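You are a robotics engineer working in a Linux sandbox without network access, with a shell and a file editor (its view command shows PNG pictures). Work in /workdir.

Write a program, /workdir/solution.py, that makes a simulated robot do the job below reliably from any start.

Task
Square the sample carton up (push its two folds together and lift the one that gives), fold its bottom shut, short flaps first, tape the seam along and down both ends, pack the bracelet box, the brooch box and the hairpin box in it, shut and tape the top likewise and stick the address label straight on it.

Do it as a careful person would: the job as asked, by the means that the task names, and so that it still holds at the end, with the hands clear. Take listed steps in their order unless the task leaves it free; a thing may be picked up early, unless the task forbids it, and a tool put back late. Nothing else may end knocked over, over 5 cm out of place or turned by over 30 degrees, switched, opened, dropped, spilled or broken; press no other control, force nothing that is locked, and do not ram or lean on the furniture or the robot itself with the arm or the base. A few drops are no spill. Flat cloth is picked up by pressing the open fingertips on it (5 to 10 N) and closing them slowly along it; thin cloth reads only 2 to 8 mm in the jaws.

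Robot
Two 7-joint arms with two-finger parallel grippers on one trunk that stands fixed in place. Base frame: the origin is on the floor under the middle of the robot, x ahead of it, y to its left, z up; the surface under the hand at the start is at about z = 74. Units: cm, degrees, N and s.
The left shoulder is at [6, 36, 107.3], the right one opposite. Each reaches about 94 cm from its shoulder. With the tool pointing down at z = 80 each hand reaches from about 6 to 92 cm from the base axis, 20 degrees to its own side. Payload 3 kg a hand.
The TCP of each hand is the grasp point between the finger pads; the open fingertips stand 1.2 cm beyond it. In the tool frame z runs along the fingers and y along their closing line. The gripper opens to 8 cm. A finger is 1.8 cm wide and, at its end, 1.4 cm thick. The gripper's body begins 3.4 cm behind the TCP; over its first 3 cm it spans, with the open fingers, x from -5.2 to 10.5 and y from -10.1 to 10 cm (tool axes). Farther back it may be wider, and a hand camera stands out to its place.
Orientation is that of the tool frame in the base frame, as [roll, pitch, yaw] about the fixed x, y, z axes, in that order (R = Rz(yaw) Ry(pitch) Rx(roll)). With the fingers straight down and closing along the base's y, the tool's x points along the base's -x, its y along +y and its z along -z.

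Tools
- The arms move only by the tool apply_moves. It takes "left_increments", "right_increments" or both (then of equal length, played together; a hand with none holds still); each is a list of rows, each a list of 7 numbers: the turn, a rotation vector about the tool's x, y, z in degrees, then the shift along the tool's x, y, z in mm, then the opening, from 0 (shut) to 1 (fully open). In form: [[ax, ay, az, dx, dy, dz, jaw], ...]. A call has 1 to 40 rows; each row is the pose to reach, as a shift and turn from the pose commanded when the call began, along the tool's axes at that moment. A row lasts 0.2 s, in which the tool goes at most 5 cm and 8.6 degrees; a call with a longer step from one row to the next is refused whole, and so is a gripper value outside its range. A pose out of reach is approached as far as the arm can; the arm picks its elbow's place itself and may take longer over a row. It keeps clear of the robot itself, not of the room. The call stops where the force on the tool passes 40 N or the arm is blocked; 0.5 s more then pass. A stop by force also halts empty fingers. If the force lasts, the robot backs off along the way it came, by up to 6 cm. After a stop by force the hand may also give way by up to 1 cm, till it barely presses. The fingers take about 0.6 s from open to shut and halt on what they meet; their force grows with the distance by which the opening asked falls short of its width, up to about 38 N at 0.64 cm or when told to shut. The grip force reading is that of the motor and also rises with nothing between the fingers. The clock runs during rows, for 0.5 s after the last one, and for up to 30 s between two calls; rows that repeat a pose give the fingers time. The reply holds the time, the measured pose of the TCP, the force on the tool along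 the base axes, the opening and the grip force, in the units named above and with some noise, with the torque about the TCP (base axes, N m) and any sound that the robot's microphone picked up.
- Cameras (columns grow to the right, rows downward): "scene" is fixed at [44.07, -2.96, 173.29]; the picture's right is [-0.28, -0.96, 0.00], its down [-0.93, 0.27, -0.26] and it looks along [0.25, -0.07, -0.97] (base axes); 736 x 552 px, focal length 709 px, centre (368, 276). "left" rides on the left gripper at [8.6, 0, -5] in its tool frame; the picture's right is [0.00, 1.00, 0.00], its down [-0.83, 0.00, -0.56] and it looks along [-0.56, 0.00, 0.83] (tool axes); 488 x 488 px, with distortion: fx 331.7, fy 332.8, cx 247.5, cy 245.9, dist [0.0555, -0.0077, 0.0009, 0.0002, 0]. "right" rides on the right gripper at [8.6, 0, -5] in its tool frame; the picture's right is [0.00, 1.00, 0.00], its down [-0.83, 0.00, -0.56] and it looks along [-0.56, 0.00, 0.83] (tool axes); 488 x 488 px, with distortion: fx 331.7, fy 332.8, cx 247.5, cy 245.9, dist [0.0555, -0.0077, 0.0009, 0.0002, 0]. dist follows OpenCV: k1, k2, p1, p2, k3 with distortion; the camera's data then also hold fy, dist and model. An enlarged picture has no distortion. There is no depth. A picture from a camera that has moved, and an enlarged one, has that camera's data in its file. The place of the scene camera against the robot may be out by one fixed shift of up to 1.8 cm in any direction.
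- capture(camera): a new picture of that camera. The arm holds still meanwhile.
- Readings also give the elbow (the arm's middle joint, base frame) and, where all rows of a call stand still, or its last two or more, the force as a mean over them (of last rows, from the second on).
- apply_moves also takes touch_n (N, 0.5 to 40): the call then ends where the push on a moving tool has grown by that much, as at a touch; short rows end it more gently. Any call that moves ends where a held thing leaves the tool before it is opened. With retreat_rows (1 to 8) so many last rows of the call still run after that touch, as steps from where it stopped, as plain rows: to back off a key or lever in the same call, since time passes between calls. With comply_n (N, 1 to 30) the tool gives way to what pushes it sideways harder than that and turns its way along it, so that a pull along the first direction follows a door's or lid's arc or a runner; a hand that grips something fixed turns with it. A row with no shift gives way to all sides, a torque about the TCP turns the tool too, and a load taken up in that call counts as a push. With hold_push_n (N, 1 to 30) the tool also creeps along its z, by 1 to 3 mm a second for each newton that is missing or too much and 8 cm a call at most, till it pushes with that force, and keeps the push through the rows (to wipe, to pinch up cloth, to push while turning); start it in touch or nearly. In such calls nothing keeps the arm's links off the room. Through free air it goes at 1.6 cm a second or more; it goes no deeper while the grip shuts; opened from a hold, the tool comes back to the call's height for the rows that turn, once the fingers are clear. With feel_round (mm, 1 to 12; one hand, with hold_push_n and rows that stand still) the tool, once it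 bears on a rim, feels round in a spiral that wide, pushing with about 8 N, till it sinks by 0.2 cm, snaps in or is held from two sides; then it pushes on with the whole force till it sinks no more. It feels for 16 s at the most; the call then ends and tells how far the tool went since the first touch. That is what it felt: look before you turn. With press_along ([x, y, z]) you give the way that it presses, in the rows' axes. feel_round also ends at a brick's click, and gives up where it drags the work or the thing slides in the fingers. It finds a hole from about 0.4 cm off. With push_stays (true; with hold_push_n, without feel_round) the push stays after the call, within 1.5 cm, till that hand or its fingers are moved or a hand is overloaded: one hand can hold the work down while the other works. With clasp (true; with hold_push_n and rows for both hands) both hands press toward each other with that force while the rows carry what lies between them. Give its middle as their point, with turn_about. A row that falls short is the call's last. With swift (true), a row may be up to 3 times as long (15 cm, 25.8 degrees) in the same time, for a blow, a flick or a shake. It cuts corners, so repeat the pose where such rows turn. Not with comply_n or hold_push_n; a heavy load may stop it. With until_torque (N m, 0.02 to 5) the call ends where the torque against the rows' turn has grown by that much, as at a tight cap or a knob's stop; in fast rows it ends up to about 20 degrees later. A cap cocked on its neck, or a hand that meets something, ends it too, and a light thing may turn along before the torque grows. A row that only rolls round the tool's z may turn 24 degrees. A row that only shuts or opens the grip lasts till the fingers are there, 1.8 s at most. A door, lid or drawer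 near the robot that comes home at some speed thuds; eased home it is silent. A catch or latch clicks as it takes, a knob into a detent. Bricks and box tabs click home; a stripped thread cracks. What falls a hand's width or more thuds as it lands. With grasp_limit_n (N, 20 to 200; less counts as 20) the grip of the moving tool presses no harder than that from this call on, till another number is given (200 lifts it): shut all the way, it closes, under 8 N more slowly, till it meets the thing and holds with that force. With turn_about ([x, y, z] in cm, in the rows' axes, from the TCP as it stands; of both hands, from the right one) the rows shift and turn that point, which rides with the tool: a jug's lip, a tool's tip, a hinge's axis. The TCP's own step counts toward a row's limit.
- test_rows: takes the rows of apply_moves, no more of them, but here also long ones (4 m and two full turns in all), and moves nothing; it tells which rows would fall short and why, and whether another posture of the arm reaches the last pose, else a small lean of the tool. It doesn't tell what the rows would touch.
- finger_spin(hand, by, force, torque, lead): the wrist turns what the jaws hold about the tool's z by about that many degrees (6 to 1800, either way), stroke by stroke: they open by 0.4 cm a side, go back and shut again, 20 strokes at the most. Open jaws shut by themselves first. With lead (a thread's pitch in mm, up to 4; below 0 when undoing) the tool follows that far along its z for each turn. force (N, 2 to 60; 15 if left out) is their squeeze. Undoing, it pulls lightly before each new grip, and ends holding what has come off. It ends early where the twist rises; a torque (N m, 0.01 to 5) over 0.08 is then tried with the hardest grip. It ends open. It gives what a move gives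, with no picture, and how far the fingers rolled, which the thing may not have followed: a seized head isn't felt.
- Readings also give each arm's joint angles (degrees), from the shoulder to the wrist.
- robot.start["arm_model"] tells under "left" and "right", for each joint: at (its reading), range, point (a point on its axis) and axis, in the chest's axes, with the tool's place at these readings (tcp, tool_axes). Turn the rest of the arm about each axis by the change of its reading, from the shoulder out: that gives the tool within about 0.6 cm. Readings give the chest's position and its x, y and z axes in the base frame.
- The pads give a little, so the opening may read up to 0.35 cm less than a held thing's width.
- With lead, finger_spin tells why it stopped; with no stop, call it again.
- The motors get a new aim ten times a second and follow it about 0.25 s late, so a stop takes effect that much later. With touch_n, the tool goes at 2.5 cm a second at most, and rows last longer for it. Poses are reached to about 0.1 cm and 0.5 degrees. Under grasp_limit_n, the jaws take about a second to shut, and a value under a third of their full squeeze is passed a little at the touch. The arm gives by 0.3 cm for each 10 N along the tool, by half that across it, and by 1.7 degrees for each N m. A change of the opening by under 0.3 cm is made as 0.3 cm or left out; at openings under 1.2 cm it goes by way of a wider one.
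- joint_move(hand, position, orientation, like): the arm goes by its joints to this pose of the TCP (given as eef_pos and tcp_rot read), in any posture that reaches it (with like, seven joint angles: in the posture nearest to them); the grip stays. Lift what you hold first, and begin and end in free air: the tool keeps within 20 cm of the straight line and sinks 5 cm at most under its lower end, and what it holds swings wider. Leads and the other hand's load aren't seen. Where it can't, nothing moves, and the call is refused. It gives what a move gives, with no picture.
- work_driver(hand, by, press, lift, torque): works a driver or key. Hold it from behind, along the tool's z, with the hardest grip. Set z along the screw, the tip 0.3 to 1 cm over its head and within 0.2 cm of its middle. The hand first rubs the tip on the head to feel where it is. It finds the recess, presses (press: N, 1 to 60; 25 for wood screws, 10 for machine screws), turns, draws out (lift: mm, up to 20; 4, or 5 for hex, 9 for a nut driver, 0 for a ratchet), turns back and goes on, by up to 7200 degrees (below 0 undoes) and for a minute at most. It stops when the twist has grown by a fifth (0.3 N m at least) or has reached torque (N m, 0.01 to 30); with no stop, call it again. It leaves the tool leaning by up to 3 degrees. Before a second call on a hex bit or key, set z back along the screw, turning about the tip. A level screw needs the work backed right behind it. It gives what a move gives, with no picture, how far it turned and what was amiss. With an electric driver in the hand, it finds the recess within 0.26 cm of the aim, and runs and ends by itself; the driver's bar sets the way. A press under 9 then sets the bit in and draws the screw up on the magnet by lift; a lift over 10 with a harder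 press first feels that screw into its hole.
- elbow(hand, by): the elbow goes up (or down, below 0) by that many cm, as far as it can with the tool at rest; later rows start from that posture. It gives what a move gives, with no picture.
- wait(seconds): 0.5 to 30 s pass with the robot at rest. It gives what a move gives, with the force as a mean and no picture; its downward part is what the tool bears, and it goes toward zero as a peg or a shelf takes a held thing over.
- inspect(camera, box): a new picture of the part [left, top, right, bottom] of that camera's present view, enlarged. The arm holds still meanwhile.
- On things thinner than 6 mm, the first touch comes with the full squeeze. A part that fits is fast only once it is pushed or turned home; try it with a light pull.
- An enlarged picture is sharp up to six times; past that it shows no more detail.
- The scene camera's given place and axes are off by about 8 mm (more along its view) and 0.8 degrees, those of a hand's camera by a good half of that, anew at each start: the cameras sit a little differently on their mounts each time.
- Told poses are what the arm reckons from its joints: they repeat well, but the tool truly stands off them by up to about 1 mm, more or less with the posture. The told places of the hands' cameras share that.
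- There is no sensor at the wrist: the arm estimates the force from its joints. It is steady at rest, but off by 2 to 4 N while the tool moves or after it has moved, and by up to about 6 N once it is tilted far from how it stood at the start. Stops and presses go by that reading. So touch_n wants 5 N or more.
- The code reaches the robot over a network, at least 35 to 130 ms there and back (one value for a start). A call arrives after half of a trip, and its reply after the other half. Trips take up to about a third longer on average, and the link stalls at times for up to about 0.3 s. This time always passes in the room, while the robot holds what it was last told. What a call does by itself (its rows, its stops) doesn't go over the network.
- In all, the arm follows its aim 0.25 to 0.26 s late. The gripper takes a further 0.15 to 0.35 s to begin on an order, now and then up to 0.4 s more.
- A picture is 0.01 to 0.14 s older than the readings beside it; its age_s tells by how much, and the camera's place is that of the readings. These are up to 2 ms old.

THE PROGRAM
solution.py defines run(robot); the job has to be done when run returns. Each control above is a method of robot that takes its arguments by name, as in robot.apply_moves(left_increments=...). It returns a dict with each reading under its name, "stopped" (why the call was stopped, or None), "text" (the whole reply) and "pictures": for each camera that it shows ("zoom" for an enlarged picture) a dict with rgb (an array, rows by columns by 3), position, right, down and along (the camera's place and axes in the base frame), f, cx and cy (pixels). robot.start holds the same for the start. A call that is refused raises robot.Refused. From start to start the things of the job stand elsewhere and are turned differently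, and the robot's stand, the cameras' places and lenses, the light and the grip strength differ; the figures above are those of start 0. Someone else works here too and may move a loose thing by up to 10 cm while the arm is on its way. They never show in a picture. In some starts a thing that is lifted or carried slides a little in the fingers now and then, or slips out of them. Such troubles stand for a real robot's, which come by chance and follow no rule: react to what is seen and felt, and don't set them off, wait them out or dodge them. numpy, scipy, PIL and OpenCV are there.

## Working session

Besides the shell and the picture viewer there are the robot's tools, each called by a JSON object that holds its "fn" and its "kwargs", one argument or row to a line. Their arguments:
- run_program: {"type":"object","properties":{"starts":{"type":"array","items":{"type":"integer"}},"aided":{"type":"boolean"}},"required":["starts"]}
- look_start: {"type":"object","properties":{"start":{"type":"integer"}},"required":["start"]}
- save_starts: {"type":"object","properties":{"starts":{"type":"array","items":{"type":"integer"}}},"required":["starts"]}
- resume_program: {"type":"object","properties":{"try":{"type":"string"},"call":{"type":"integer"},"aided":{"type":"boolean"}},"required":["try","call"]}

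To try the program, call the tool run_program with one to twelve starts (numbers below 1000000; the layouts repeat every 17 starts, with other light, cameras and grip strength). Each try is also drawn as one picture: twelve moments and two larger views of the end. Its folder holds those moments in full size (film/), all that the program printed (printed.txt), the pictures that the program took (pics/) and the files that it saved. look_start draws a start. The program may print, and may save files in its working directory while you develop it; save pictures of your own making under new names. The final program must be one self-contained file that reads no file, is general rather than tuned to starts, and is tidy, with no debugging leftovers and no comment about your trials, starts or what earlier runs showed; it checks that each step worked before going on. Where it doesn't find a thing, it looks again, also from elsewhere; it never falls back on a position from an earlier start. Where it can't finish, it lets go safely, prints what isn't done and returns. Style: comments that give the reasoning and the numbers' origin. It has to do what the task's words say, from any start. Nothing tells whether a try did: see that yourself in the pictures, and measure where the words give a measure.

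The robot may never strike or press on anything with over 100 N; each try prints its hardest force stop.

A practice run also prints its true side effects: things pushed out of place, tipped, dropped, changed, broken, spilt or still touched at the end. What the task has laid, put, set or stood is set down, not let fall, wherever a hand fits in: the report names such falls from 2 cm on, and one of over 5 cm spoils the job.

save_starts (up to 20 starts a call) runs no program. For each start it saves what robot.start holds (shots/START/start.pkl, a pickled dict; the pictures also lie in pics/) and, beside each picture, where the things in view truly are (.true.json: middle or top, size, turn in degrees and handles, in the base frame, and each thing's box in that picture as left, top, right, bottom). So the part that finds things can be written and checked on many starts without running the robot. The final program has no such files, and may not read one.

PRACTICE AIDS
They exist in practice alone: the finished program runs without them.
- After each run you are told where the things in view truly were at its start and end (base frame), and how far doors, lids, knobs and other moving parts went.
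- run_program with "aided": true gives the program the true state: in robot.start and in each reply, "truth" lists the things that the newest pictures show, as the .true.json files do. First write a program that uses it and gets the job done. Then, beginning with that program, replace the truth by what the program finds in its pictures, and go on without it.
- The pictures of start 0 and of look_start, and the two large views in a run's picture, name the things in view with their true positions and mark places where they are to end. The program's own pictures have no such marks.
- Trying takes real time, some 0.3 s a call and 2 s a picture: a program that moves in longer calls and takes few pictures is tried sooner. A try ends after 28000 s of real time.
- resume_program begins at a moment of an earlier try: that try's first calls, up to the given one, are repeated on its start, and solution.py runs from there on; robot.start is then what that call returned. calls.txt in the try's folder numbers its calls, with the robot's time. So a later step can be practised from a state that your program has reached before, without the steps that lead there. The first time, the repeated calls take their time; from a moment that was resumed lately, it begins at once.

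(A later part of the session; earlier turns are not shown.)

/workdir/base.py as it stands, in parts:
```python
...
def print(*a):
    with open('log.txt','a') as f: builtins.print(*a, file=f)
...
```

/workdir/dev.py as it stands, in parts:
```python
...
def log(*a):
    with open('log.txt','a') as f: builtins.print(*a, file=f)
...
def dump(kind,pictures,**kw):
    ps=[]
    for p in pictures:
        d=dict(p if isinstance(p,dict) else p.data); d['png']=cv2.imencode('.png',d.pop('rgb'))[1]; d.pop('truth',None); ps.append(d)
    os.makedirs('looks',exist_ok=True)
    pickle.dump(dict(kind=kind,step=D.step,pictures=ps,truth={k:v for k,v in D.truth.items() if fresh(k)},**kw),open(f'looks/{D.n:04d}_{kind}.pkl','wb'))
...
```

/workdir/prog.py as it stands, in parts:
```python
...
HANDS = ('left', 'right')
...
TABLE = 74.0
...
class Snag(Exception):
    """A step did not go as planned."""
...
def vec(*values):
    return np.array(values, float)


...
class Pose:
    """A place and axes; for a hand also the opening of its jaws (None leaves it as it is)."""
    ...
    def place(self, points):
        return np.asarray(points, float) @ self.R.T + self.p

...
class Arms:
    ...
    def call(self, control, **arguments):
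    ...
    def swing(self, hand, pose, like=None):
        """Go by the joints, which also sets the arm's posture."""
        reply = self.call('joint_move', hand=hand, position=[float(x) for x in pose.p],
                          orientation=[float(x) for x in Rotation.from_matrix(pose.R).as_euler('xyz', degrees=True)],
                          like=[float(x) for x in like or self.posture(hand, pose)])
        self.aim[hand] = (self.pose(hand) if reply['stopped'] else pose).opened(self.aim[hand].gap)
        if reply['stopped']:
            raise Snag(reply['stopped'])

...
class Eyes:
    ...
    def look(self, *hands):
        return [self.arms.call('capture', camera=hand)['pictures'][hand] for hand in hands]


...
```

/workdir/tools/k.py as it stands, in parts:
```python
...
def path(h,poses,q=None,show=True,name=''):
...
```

```bash
cd /workdir
cat > src/c_eyes.py <<'E'


# ---------------------------------------------------------------- pictures

class View:
    """An undistorted picture from a hand's camera, with the camera's calibrated pose."""

    BINS = 12       # edge directions that are told apart

    def __init__(self, picture, hand, tool_pose, mounts):
        self.hand, self.tool, self.mounts = hand, tool_pose, mounts
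        self.focal, self.centre = vec(picture['f'], picture.get('fy', picture['f'])), vec(picture['cx'], picture['cy'])
        K = np.array([[self.focal[0], 0, self.centre[0]], [0, self.focal[1], self.centre[1]], [0, 0, 1]])
        self.size = picture['rgb'].shape[1::-1]
        maps = cv2.initUndistortRectifyMap(K, vec(*picture.get('dist', [0] * 5)), None, K, self.size, cv2.CV_32FC1)
        self.rgb = cv2.remap(picture['rgb'], *maps, cv2.INTER_CUBIC, borderMode=cv2.BORDER_REPLICATE).astype(np.float32)
        axes = Rotation.from_matrix(np.column_stack([picture[axis] for axis in ('right', 'down', 'along')]))
        self.told = Pose(vec(*picture['position']), axes.as_matrix())
        # Pixels that show the room, and not the picture's rim or the hand's own fingers.
        usable = cv2.remap(np.ones(self.size[::-1], np.uint8), *maps, cv2.INTER_NEAREST)
        for side in (-1, 1):
            finger = [(x, side * (tool_pose.gap / 2 + y), z) for x in (-1.1, 1.1)
                      for y, z in ((-0.1, 1.3), (1.6, 1.3), (0, -4.5), (3.4, -4.5))]
            cv2.fillConvexPoly(usable, cv2.convexHull(self.project(tool_pose.place(finger)).astype(np.int32)), 0)
        self.usable = cv2.erode(usable, np.ones((9, 9)), borderValue=0).astype(np.float32)
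        self.edge_maps = {}

    @property
    def pose(self):
        return self.told @ self.mounts[self.hand]

    def project(self, points):
        pose = self.pose
        local = (points - pose.p) @ pose.R
        return local[..., :2] / np.maximum(local[..., 2:], 0.5) * self.focal + self.centre

    def on_plane(self, pixels, z):
        """Where these pixels' rays meet the level plane at height z."""
        pose, flat = self.pose, (np.asarray(pixels) - self.centre) / self.focal
        rays = np.concatenate([flat, np.ones_like(flat[..., :1])], axis=-1) @ pose.R.T
        return pose.p + rays * (z - pose.p[2]) / np.minimum(rays[..., 2:], -1e-3)

    @staticmethod
    def read(image, pixels):
        """An image's values at pixels given in an array of rows by columns."""
        return cv2.remap(image, np.clip(pixels, -9, 9999).astype(np.float32), None, cv2.INTER_LINEAR)

    def sees(self, pixels):
        return self.read(self.usable, pixels) > 0.5


class Plan:
    """A level grid over the table, onto which views are laid."""

    def __init__(self, z, step, low=(15, -110), high=(115, 60)):
        x, y = np.meshgrid(np.arange(low[0], high[0], step), np.arange(low[1], high[1], step), indexing='ij')
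        self.points, self.step = np.dstack([x, y, np.full_like(x, z)]), step

    def lay(self, view, image, farthest=75):
        """The image on this grid, and where the view covers it."""
        pixels = view.project(self.points)
        near = np.linalg.norm(self.points - view.pose.p, axis=2) < farthest
        return view.read(image, pixels), view.sees(pixels) & near


class Eyes:
    def __init__(self, arms):
        self.arms = arms
        self.mounts = {hand: Pose(np.zeros(3), np.eye(3)) for hand in HANDS}    # each camera's error, in its own axes

    def look(self, *hands):
        return [View(self.arms.call('capture', camera=hand)['pictures'][hand], hand, self.arms.pose(hand), self.mounts)
                for hand in hands]

    # ------------------------------------------------------------ calibration

    def grain_matches(self, views, reach):
        """Pairs of pixels in two views that show the same spot of the table's grain."""
        plan, half = Plan(TABLE, 0.15), 16
        far = half + round(reach / plan.step)
        laid = []
        for view in views:
            grey, seen = plan.lay(view, np.log(view.rgb.mean(axis=2) + 8), 60)
            grain = cv2.GaussianBlur(grey, (0, 0), 0.8) - cv2.GaussianBlur(grey, (0, 0), 5)
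            laid.append((view, grain, cv2.erode(seen.astype(np.uint8), np.ones((2 * half + 5,) * 2))))
        matches = []
        for (one, grain, seen), (two, other, also) in itertools.combinations(laid, 2):
            pairs = []
            for i, j in np.argwhere((seen & also)[far:-far:24, far:-far:24]) * 24 + far:
                likeness = cv2.matchTemplate(other[i - far:i + far + 1, j - far:j + far + 1],
                                             grain[i - half:i + half + 1, j - half:j + half + 1], cv2.TM_CCOEFF_NORMED)
                _, best, _, (col, row) = cv2.minMaxLoc(likeness)
                if best > 0.7 and 0 < min(row, col) and max(row, col) < len(likeness) - 1:
                    peak = [at + (c - a) / (2 * (2 * b - a - c) + 1e-9) for at, (a, b, c) in (
                        (row, likeness[row - 1:row + 2, col]), (col, likeness[row, col - 1:col + 2]))]
                    pairs.append((plan.points[i, j], plan.points[i, j] + vec(*peak, far - half) * plan.step
                                  - (far - half) * plan.step))
            if pairs:
                here, there = np.swapaxes(pairs, 0, 1)
                matches.append((one, one.project(here), two, two.project(there)))
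        return matches

    def calibrate(self, views):
        """Correct each camera's mount until all views put the table's grain in the same places."""
        def misfit(errors):
            for hand, error in zip(HANDS, errors.reshape(2, 6)):
                self.mounts[hand] = Pose(error[:3], Rotation.from_rotvec(error[3:], degrees=True).as_matrix())
            gaps = [(one.on_plane(here, TABLE) - two.on_plane(there, TABLE))[:, :2] for one, here, two, there in matches]
            return np.concatenate(gaps + [0.05 * errors.reshape(6, 2)]).ravel()
        errors = np.zeros(12)
        # Half a centimetre and half a degree on two mounts add up to 2.5 cm on the table at the most.
        for reach, scale in ((2.7, 0.3), (0.8, 0.06)):
            matches = self.grain_matches(views, reach)
            fit = least_squares(misfit, errors, loss='cauchy', f_scale=scale)
            errors = fit.x
            gaps = np.linalg.norm(misfit(errors).reshape(-1, 2), axis=1)
        self.calibration = errors, len(gaps), np.median(gaps)
        if (gaps < 0.2).sum() < 60:
            raise Snag('the cameras could not be calibrated on the table')
E
cat > tools/vis.py <<'E'
import sys,os,pickle,glob,time; sys.path.insert(0,'/workdir')
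import dev
from prog import *
import prog as P
from builtins import print
fmt=dev.fmt
def load(f,eyes):
    d=pickle.load(open(f,'rb')); vs=[]
    for p in d['pictures']:
        p['rgb']=cv2.imdecode(p['png'],1); vs.append(P.View(p,p['hand'],Pose(*p['tool']),eyes.mounts))
    d['views']=vs; return d
ALIAS={'069_start4':'067_start4','070_start4':'067_start4','073_start4':'067_start4'}
def eyes_for(run,fresh=False):
    run=ALIAS.get(run,run); e=P.Eyes(None); f=f'/workdir/runs/{run}/mounts.pk'
    d=load(glob.glob(f'/workdir/runs/{run}/looks/*_survey.pkl')[0],e)
    if os.path.exists(f) and not fresh: e.mounts.update(pickle.load(open(f,'rb')))
    else: e.calibrate(d['views']); pickle.dump(e.mounts,open(f,'wb'))
    return e,d
def sheet(ims,cols,name='m1',scale=1):
    ims=[np.clip(i,0,255).astype(np.uint8) for i in ims]; h=max(i.shape[0] for i in ims); w=max(i.shape[1] for i in ims)
    ims=[cv2.copyMakeBorder(i,0,h-i.shape[0],0,w-i.shape[1],cv2.BORDER_CONSTANT) for i in ims]
    while len(ims)%cols: ims.append(ims[0]*0)
    m=np.vstack([np.hstack(ims[i:i+cols]) for i in range(0,len(ims),cols)])
    cv2.imwrite(f'/workdir/view/{name}.jpg',cv2.resize(m,None,fx=scale,fy=scale,interpolation=cv2.INTER_AREA)[...,::-1],[1,90])
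E
cat > /tmp/t.py <<'E'
import sys; sys.path.insert(0,'/workdir/tools')
from vis import *
ims=[]
for r in ['066_start4','067_start4']+[os.path.basename(x) for x in sorted(glob.glob('/workdir/runs/074*'))]:
    t=time.time(); e,d=eyes_for(r,True); c=e.calibration; print(r,fmt(c[0],2),c[1],round(c[2],3),round(time.time()-t,1))
    plan=Plan(TABLE,0.3); L=[plan.lay(v,v.rgb) for v in d['views']]
    ims.append((sum(i*m[...,None] for i,m in L)/(sum(m for i,m in L)[...,None]+1e-6))[::-1,::-1])
sheet(ims[2:],3)
E
python3 /tmp/t.py
```

```text
066_start4 [0.22 0.33 -0.22 0.18 -0.63 0.59 -0.59 0.50 0.87 0.28 0.40 0.18] 400 0.043 1.2
067_start4 [0.01 0.26 -0.17 0.13 -0.29 0.11 -0.88 0.58 0.75 0.28 0.86 -0.44] 402 0.042 1.2
074_start0 [-0.00 0.30 0.12 -0.11 0.52 -0.51 0.52 0.57 0.89 -0.35 -0.33 -0.05] 352 0.061 1.1
074_start13 [-0.39 0.14 -0.21 0.00 0.31 0.28 -0.24 -0.16 -1.44 -0.03 0.61 -0.49] 459 0.04 1.1
074_start3 [0.57 -0.01 0.05 0.02 -0.52 0.09 -0.73 0.07 -0.49 -0.03 0.39 -0.64] 413 0.041 1.2
074_start7 [-0.20 0.06 0.38 0.14 -0.63 0.34 -0.07 0.37 -0.30 0.44 0.42 -0.18] 452 0.041 1.1
074_start8 [-0.04 -0.22 0.41 -0.26 0.01 0.44 0.19 -0.27 0.17 -0.10 -0.55 0.15] 401 0.084 1.1
074_start9 [0.12 -0.46 -0.05 0.21 0.19 0.41 -0.03 0.52 0.28 0.58 0.29 0.06] 465 0.033 1.2
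```

View /workdir/view/m1.jpg

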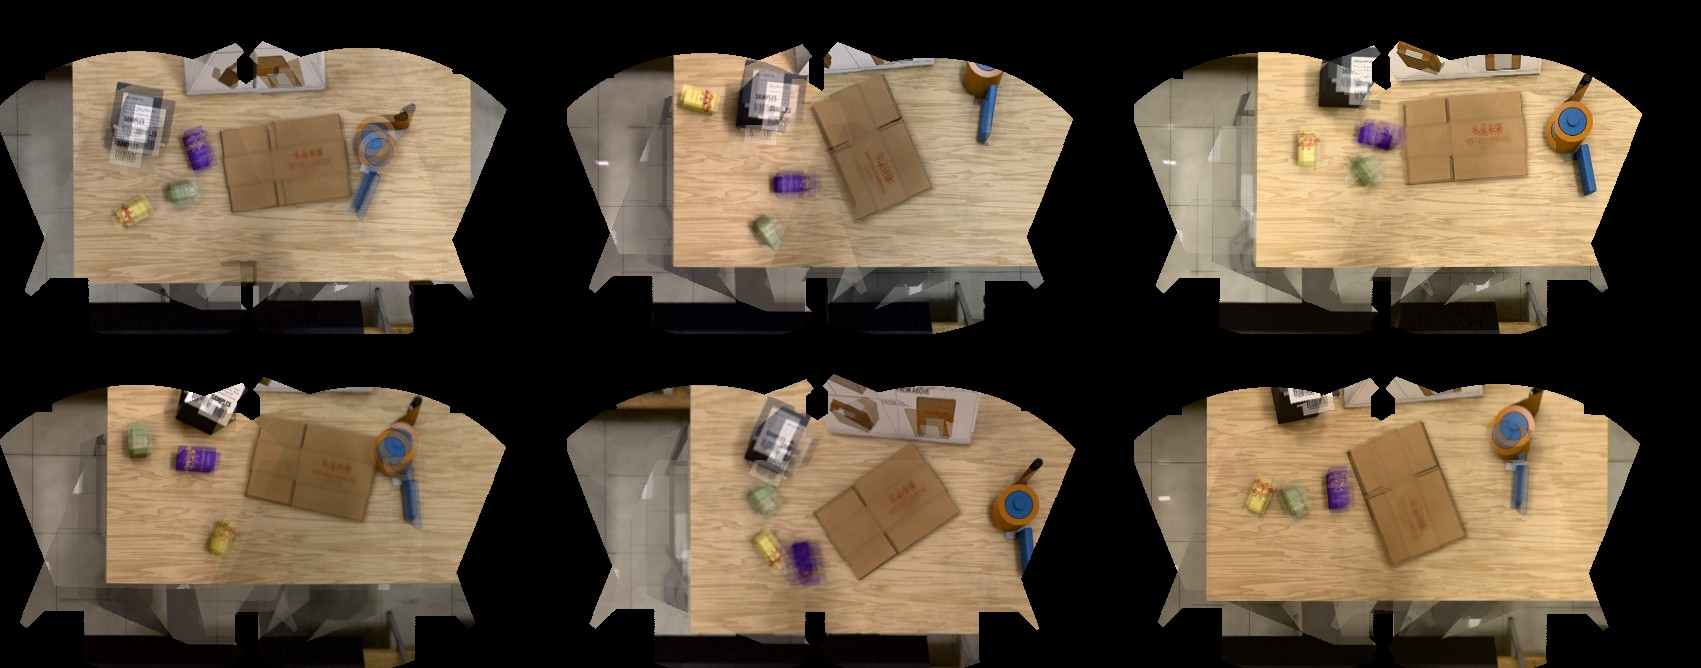

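```bash
cd /workdir && ls && wc -l src/*.py dev.py
```

```text
__pycache__
base.py
dev.py
exp.py
kin.py
pics
pipe.py
prog.py
runs
shots
solution.py
src
start0
tools
view
  296 src/a_base.py
   64 src/b_things.py
  119 src/c_eyes.py
  603 src/d_job.py
  121 dev.py
 1203 total
```

```bash
cd /workdir && cat src/a_base.py src/b_things.py
```

```text
"""Set up a folding carton, pack three gift boxes in it, tape it shut and label it.

Lengths are in cm, angles in degrees, forces in N, all in the robot's base frame.
Everything is found with the two hand cameras, which are first calibrated on the table.
"""
import itertools
import math
from dataclasses import dataclass, field, replace

import cv2
import numpy as np
from scipy import ndimage
from scipy.optimize import least_squares
from scipy.spatial.transform import Rotation

X, Y, Z = np.eye(3)
HANDS = ('left', 'right')
OTHER = {'left': 'right', 'right': 'left'}
TABLE = 74.0
SHOULDER = {'left': np.array([6.0, 36.0, 107.3]), 'right': np.array([6.0, -36.0, 107.3])}
OPEN = 8.0      # the jaws' full opening
TIP = 1.2       # the fingertips stand this far beyond the TCP


class Snag(Exception):
    """A step did not go as planned."""


# ---------------------------------------------------------------- geometry

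def vec(*values):
    return np.array(values, float)


def unit(v):
    return np.asarray(v, float) / np.linalg.norm(v)


def level(v):
    return vec(v[0], v[1], 0)


def sind(angle):
    return math.sin(math.radians(angle))


def cosd(angle):
    return math.cos(math.radians(angle))


def wrap(angle, period=360):
    return (angle + period / 2) % period - period / 2


def direction(heading):
    return vec(cosd(heading), sind(heading), 0)


def heading_of(v):
    return math.degrees(math.atan2(v[1], v[0]))


def turned(axis, angle):
    return Rotation.from_rotvec(unit(axis) * angle, degrees=True).as_matrix()


def rotvec(R):
    return Rotation.from_matrix(R).as_rotvec(degrees=True)


def angle_between(Ra, Rb):
    return float(np.linalg.norm(rotvec(Ra.T @ Rb)))


def tool(toward, lean, camera):
    """Tool axes: fingers leaning from straight down toward a level direction, camera (tool x) on a given side."""
    z = toward * sind(lean) - Z * cosd(lean)
    x = unit(camera - z * (camera @ z))
    return np.column_stack([x, np.cross(z, x), z])


def upright(camera):
    """Tool axes with the fingers straight down."""
    return tool(X, 0, camera)


@dataclass
class Pose:
    """A place and axes; for a hand also the opening of its jaws (None leaves it as it is)."""
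    p: np.ndarray
    R: np.ndarray
    gap: float = None

    def __add__(self, shift):
        return Pose(self.p + shift, self.R, self.gap)

    def __matmul__(self, other):
        return Pose(self.p + self.R @ other.p, self.R @ other.R, other.gap)

    def inverse(self):
        return Pose(-self.R.T @ self.p, self.R.T)

    def place(self, points):
        return np.asarray(points, float) @ self.R.T + self.p

    def at_height(self, z):
        return Pose(vec(self.p[0], self.p[1], z), self.R, self.gap)

    def opened(self, gap):
        return Pose(self.p, self.R, gap)

    @property
    def heading(self):
        return heading_of(self.R[:, 0])


def lying_at(p, heading):
    return Pose(np.asarray(p, float), turned(Z, heading))


def tip_at(point, R, edge, gap):
    """The pose that puts the fingertips' end, `edge` along tool x from their middle, on a point."""
    return Pose(point - R @ vec(edge, 0, TIP), R, gap)


def clearance(points, blocks):
    """Least distance from points to blocks (pose of the middle, size); below 0 inside one."""
    least = math.inf
    for pose, size in blocks:
        q = np.abs((points - pose.p) @ pose.R) - np.asarray(size) / 2
        least = min(least, (np.linalg.norm(np.maximum(q, 0), axis=1) + np.minimum(q.max(axis=1), 0)).min())
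    return least


# ---------------------------------------------------------------- arms

class Arms:
    """Moves in the base frame, on top of the robot's tool-frame rows."""

    PARK = {'left': Pose(vec(45, 30, 108), upright(-X)), 'right': Pose(vec(45, -45, 108), upright(-X))}

    def __init__(self, robot):
        self.robot = robot
        self.readings = robot.start
        self.sounds = []
        self.aim = {hand: self.pose(hand) for hand in HANDS}

    def call(self, control, **arguments):
        reply = getattr(self.robot, control)(**arguments)
        if 'left_eef_pos' in reply:
            self.readings = reply
        for line in reply['text'].splitlines():
            if line.startswith('heard:'):
                self.sounds += line[6:].replace(',', ' ').split()
        return reply

    def pose(self, hand):
        R = Rotation.from_euler('xyz', self.readings[hand + '_tcp_rot'], degrees=True).as_matrix()
        return Pose(vec(*self.readings[hand + '_eef_pos']), R, self.width(hand))

    def width(self, hand):
        return self.readings[hand + '_gripper_width']

    def force(self, hand):
        return vec(*self.readings[hand + '_ft_force'])

    def wait(self, seconds):
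        self.call('wait', seconds=seconds)

    def rows(self, ways, step, turn):
        """Cut the hands' ways into equally many poses, each within step and turn of the last."""
        rows = {hand: [self.aim[hand]] for hand in ways}
        for goals in zip(*ways.values()):
            legs = {hand: (rows[hand][-1], goal) for hand, goal in zip(ways, goals)}
            count = max(1, *(math.ceil(max(np.linalg.norm(b.p - a.p) / step, angle_between(a.R, b.R) / turn) - 1e-6)
                             for a, b in legs.values()))
            for hand, (a, b) in legs.items():
                swing, gap = rotvec(a.R.T @ b.R), a.gap if b.gap is None else b.gap
                for t in np.arange(1, count + 1) / count:
                    R = a.R @ Rotation.from_rotvec(swing * t, degrees=True).as_matrix()
                    rows[hand].append(Pose(a.p + t * (b.p - a.p), R, a.gap + t * (gap - a.gap)))
        return {hand: poses[1:] for hand, poses in rows.items()}

    def move(self, ways, step=3.0, turn=7.0, settle=0, **options):
        """Go through poses ({hand: pose or list}) in straight lines; True if a touch that was asked for came."""
        rows = self.rows({hand: way if isinstance(way, list) else [way] for hand, way in ways.items()}, step, turn)
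        rows = {hand: poses + poses[-1:] * settle for hand, poses in rows.items()}
        for first in range(0, len(next(iter(rows.values()))), 40):
            increments = {}
            for hand, poses in rows.items():
                back = self.aim[hand].inverse()
                increments[hand + '_increments'] = [
                    [*map(float, rotvec(q.R)), *map(float, 10 * q.p), float(np.clip(q.gap / OPEN, 0, 1))]
                    for q in (back @ pose for pose in poses[first:first + 40])]
            stopped = self.call('apply_moves', **increments, **options)['stopped']
            for hand, poses in rows.items():
                self.aim[hand] = poses[first:first + 40][-1]
            short = [hand for hand in rows if np.linalg.norm(self.pose(hand).p - self.aim[hand].p) > 1.6
                     or angle_between(self.pose(hand).R, self.aim[hand].R) > 6]
            if stopped or short:
                for hand in rows:
                    self.aim[hand] = self.pose(hand).opened(self.aim[hand].gap)
                if stopped and 'touch_n' in options and 'as was asked' in stopped:
                    return True
                raise Snag(stopped or f'the {short[0]} hand fell short of its pose')
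        return False

    def go(self, hand, way, **options):
        return self.move({hand: way}, **options)

    def shift(self, hand, by, **options):
        return self.go(hand, self.aim[hand] + by, **options)

    def grip(self, hand, gap, **options):
        self.aim[hand] = self.aim[hand].opened(gap)
        self.go(hand, self.aim[hand], settle=5, **options)

    def column(self, hand, pose, z):
        """The way straight up from a pose to height z, bent toward the shoulder where the reach ends."""
        way = []
        for height in np.linspace(pose.p[2], z, math.ceil((z - pose.p[2]) / 4) + 1)[1:]:
            pose = pose.at_height(height)
            while self.spare_reach(hand, pose) < -0.5:
                pose += unit(level(SHOULDER[hand] - pose.p)) / 2
            way.append(pose)
        return way

    def follow(self, ways, **options):
        """Move along ways of unequal length; a hand that is through waits at its end."""
        ways = {hand: way for hand, way in ways.items() if way}
        if ways:
            count = max(map(len, ways.values()))
            self.move({hand: way + way[-1:] * (count - len(way)) for hand, way in ways.items()}, **options)

    def rise(self, z, *hands):
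        self.follow({hand: self.column(hand, self.aim[hand], z) for hand in hands if self.aim[hand].p[2] < z - 1}, step=4.5)

    @staticmethod
    def posture(hand, pose):
        """Joint angles near the usual elbow-up posture for a pose."""
        side = 1 if hand == 'left' else -1
        bearing = heading_of(pose.p - SHOULDER[hand])
        tilt = Rotation.align_vectors([-Z], [pose.R[:, 2]])[0]
        # Joint 7 runs from -209 to 119 and follows the tool's yaw against the arm's bearing.
        roll = wrap(side * (heading_of(-tilt.apply(pose.R[:, 0])) - bearing) + 45) - 45
        return [-side * bearing, 15, 0, 120, 0, 50, roll]

    def swing(self, hand, pose, like=None):
        """Go by the joints, which also sets the arm's posture."""
        reply = self.call('joint_move', hand=hand, position=[float(x) for x in pose.p],
                          orientation=[float(x) for x in Rotation.from_matrix(pose.R).as_euler('xyz', degrees=True)],
                          like=[float(x) for x in like or self.posture(hand, pose)])
        self.aim[hand] = (self.pose(hand) if reply['stopped'] else pose).opened(self.aim[hand].gap)
        if reply['stopped']:
            raise Snag(reply['stopped'])

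    def hop(self, goals, high, like=None):
        """Up, across by the joints and straight down to the goals."""
        self.rise(high, *goals)
        ways = {hand: self.column(hand, goal, max(high, goal.p[2]))[::-1] + [goal] for hand, goal in goals.items()}
        # The hand whose goal lies clearer of the other hand goes first.
        order = sorted(goals, key=lambda hand: -np.linalg.norm(ways[hand][0].p - self.aim[OTHER[hand]].p))
        for hand in order:
            try:
                self.swing(hand, ways[hand][0], like and like.get(hand))
            except self.robot.Refused:
                # No direct way: a hand that is still to move steps aside, and this one starts afresh.
                for other in order[order.index(hand):][::-1]:
                    self.swing(other, self.PARK[other].at_height(high))
                self.swing(hand, ways[hand][0], like and like.get(hand))
        self.follow({hand: way for hand, way in ways.items()
                     if len(way) > 1 or way[0].gap not in (None, self.aim[hand].gap)}, step=4.5)

    def park(self, *hands, high=108):
        self.hop({hand: self.PARK[hand].at_height(high) for hand in hands}, high)

    def outline(self, hand, pose):
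        """Points on the outside of a hand and its wrist, for judging room."""
        half = pose.gap / 2
        points = [(x, y, z) for x in (-2, 2) for y in np.linspace(-10.1, 10.1, 9) for z in (-3.4, -10)]
        points += [(x, y, z) for x, z in ((-5.2, -4.2), (6.7, -3.2), (10.5, -3.2)) for y in (-1.7, 1.7)]
        points += [(x, s * (half + y), z) for x in (-0.9, 0.9) for s in (-1, 1) for y, z in ((1.4, TIP), (2.6, -3.4))]
        # The wrist's housing hangs 11 cm behind the TCP, on the side of the shoulder.
        inward = unit(level(SHOULDER[hand] - pose.p))
        housing = [pose.p - 11 * pose.R[:, 2] + d * inward + s * np.cross(Z, inward)
                   for d in (4, 10, 17) for s in (-4, 4)]
        return np.vstack([pose.place(points), housing])

    def spare_roll(self, hand, pose):
        """How much farther the last joint could turn in the usual posture."""
        return 164 - abs(self.posture(hand, pose)[6] + 45)

    @staticmethod
    def spare_reach(hand, pose):
        """How much farther the wrist, 21 cm behind the TCP, could go from the shoulder."""
        return 78.5 - np.linalg.norm(pose.p - 21 * pose.R[:, 2] - SHOULDER[hand])


# ---------------------------------------------------------------- the things' shapes

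# The carton, measured between the middles of its card: hinge to hinge, wall height, flap length, thickness.
LONG, WIDE, WALL, FLAP, CARD = 22.36, 15.36, 9.6, 7.5, 0.36
SHORT_FLAPS, LONG_FLAPS = ('left', 'right'), ('near', 'far')

# Gift boxes: length, width, height. A box's axes run along these three from its middle.
BOXES = {'bracelet': vec(10.5, 5.0, 3.2), 'brooch': vec(7.5, 5.2, 3.6), 'hairpin': vec(9.5, 4.4, 3.0)}

# The tape gun lies on its side. Its axes: from the handle's middle toward the roller, to the left, up.
GUN_MIDDLE = 2.9                    # the handle's height over the table
ROLL, ROLL_RADIUS = vec(12.4, 2.65, 0), 5.3
ROLLER = vec(23.2, -3.2, 0)         # radius 1.2

# The label lies on its feeder and overhangs it. Its axes: from its middle away from the overhang, to the left, up.
LABEL, FEEDER = vec(11.4, 7.6), vec(11.8, 12.0, 7.5)


@dataclass
class Carton:
    """Where the carton is and how it is folded.

    It lies (on a long wall), stands bottom up (on its open top flaps) or stands upright (on its shut bottom).
    a runs along the seam from the left end to the right one, n across it to the far side.
    skew is the angle from a to the end walls. flaps are the upper four: 0 stands open, 90 is shut.
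    """
    c: np.ndarray
    heading: float
    stage: str = 'lying'
    skew: float = 2.0
    flaps: dict = field(default_factory=lambda: dict.fromkeys(SHORT_FLAPS + LONG_FLAPS, 0.0))

    @property
    def a(self):
        return direction(self.heading)

    @property
    def n(self):
        return direction(self.heading + 90)

    @property
    def rim(self):
        """Height of the long flaps' hinges; the short flaps hinge one thickness lower."""
        return TABLE + WALL + (FLAP + 0.1 if self.stage == 'bottom up' else CARD / 2)

    @property
    def height(self):
        if self.stage == 'lying':
            return TABLE + CARD + WIDE * sind(self.skew)
        return self.rim + FLAP * max(0, *(cosd(angle) for angle in self.flaps.values()))

    def inward(self, side):
        return {'left': self.a, 'right': -self.a, 'near': self.n, 'far': -self.n}[side]

    def folded(self, **flaps):
        return replace(self, flaps={**self.flaps, **flaps})

    def on_flap(self, side, angle, out, face):
        """A point on a long flap at this angle, `out` from its hinge, on its inner (1) or outer (-1) face."""
        m = self.inward(side)
        along, normal = m * sind(angle) + Z * cosd(angle), m * cosd(angle) - Z * sind(angle)
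        return self.c - WIDE / 2 * m + self.rim * Z + out * along + face * CARD / 2 * normal
```

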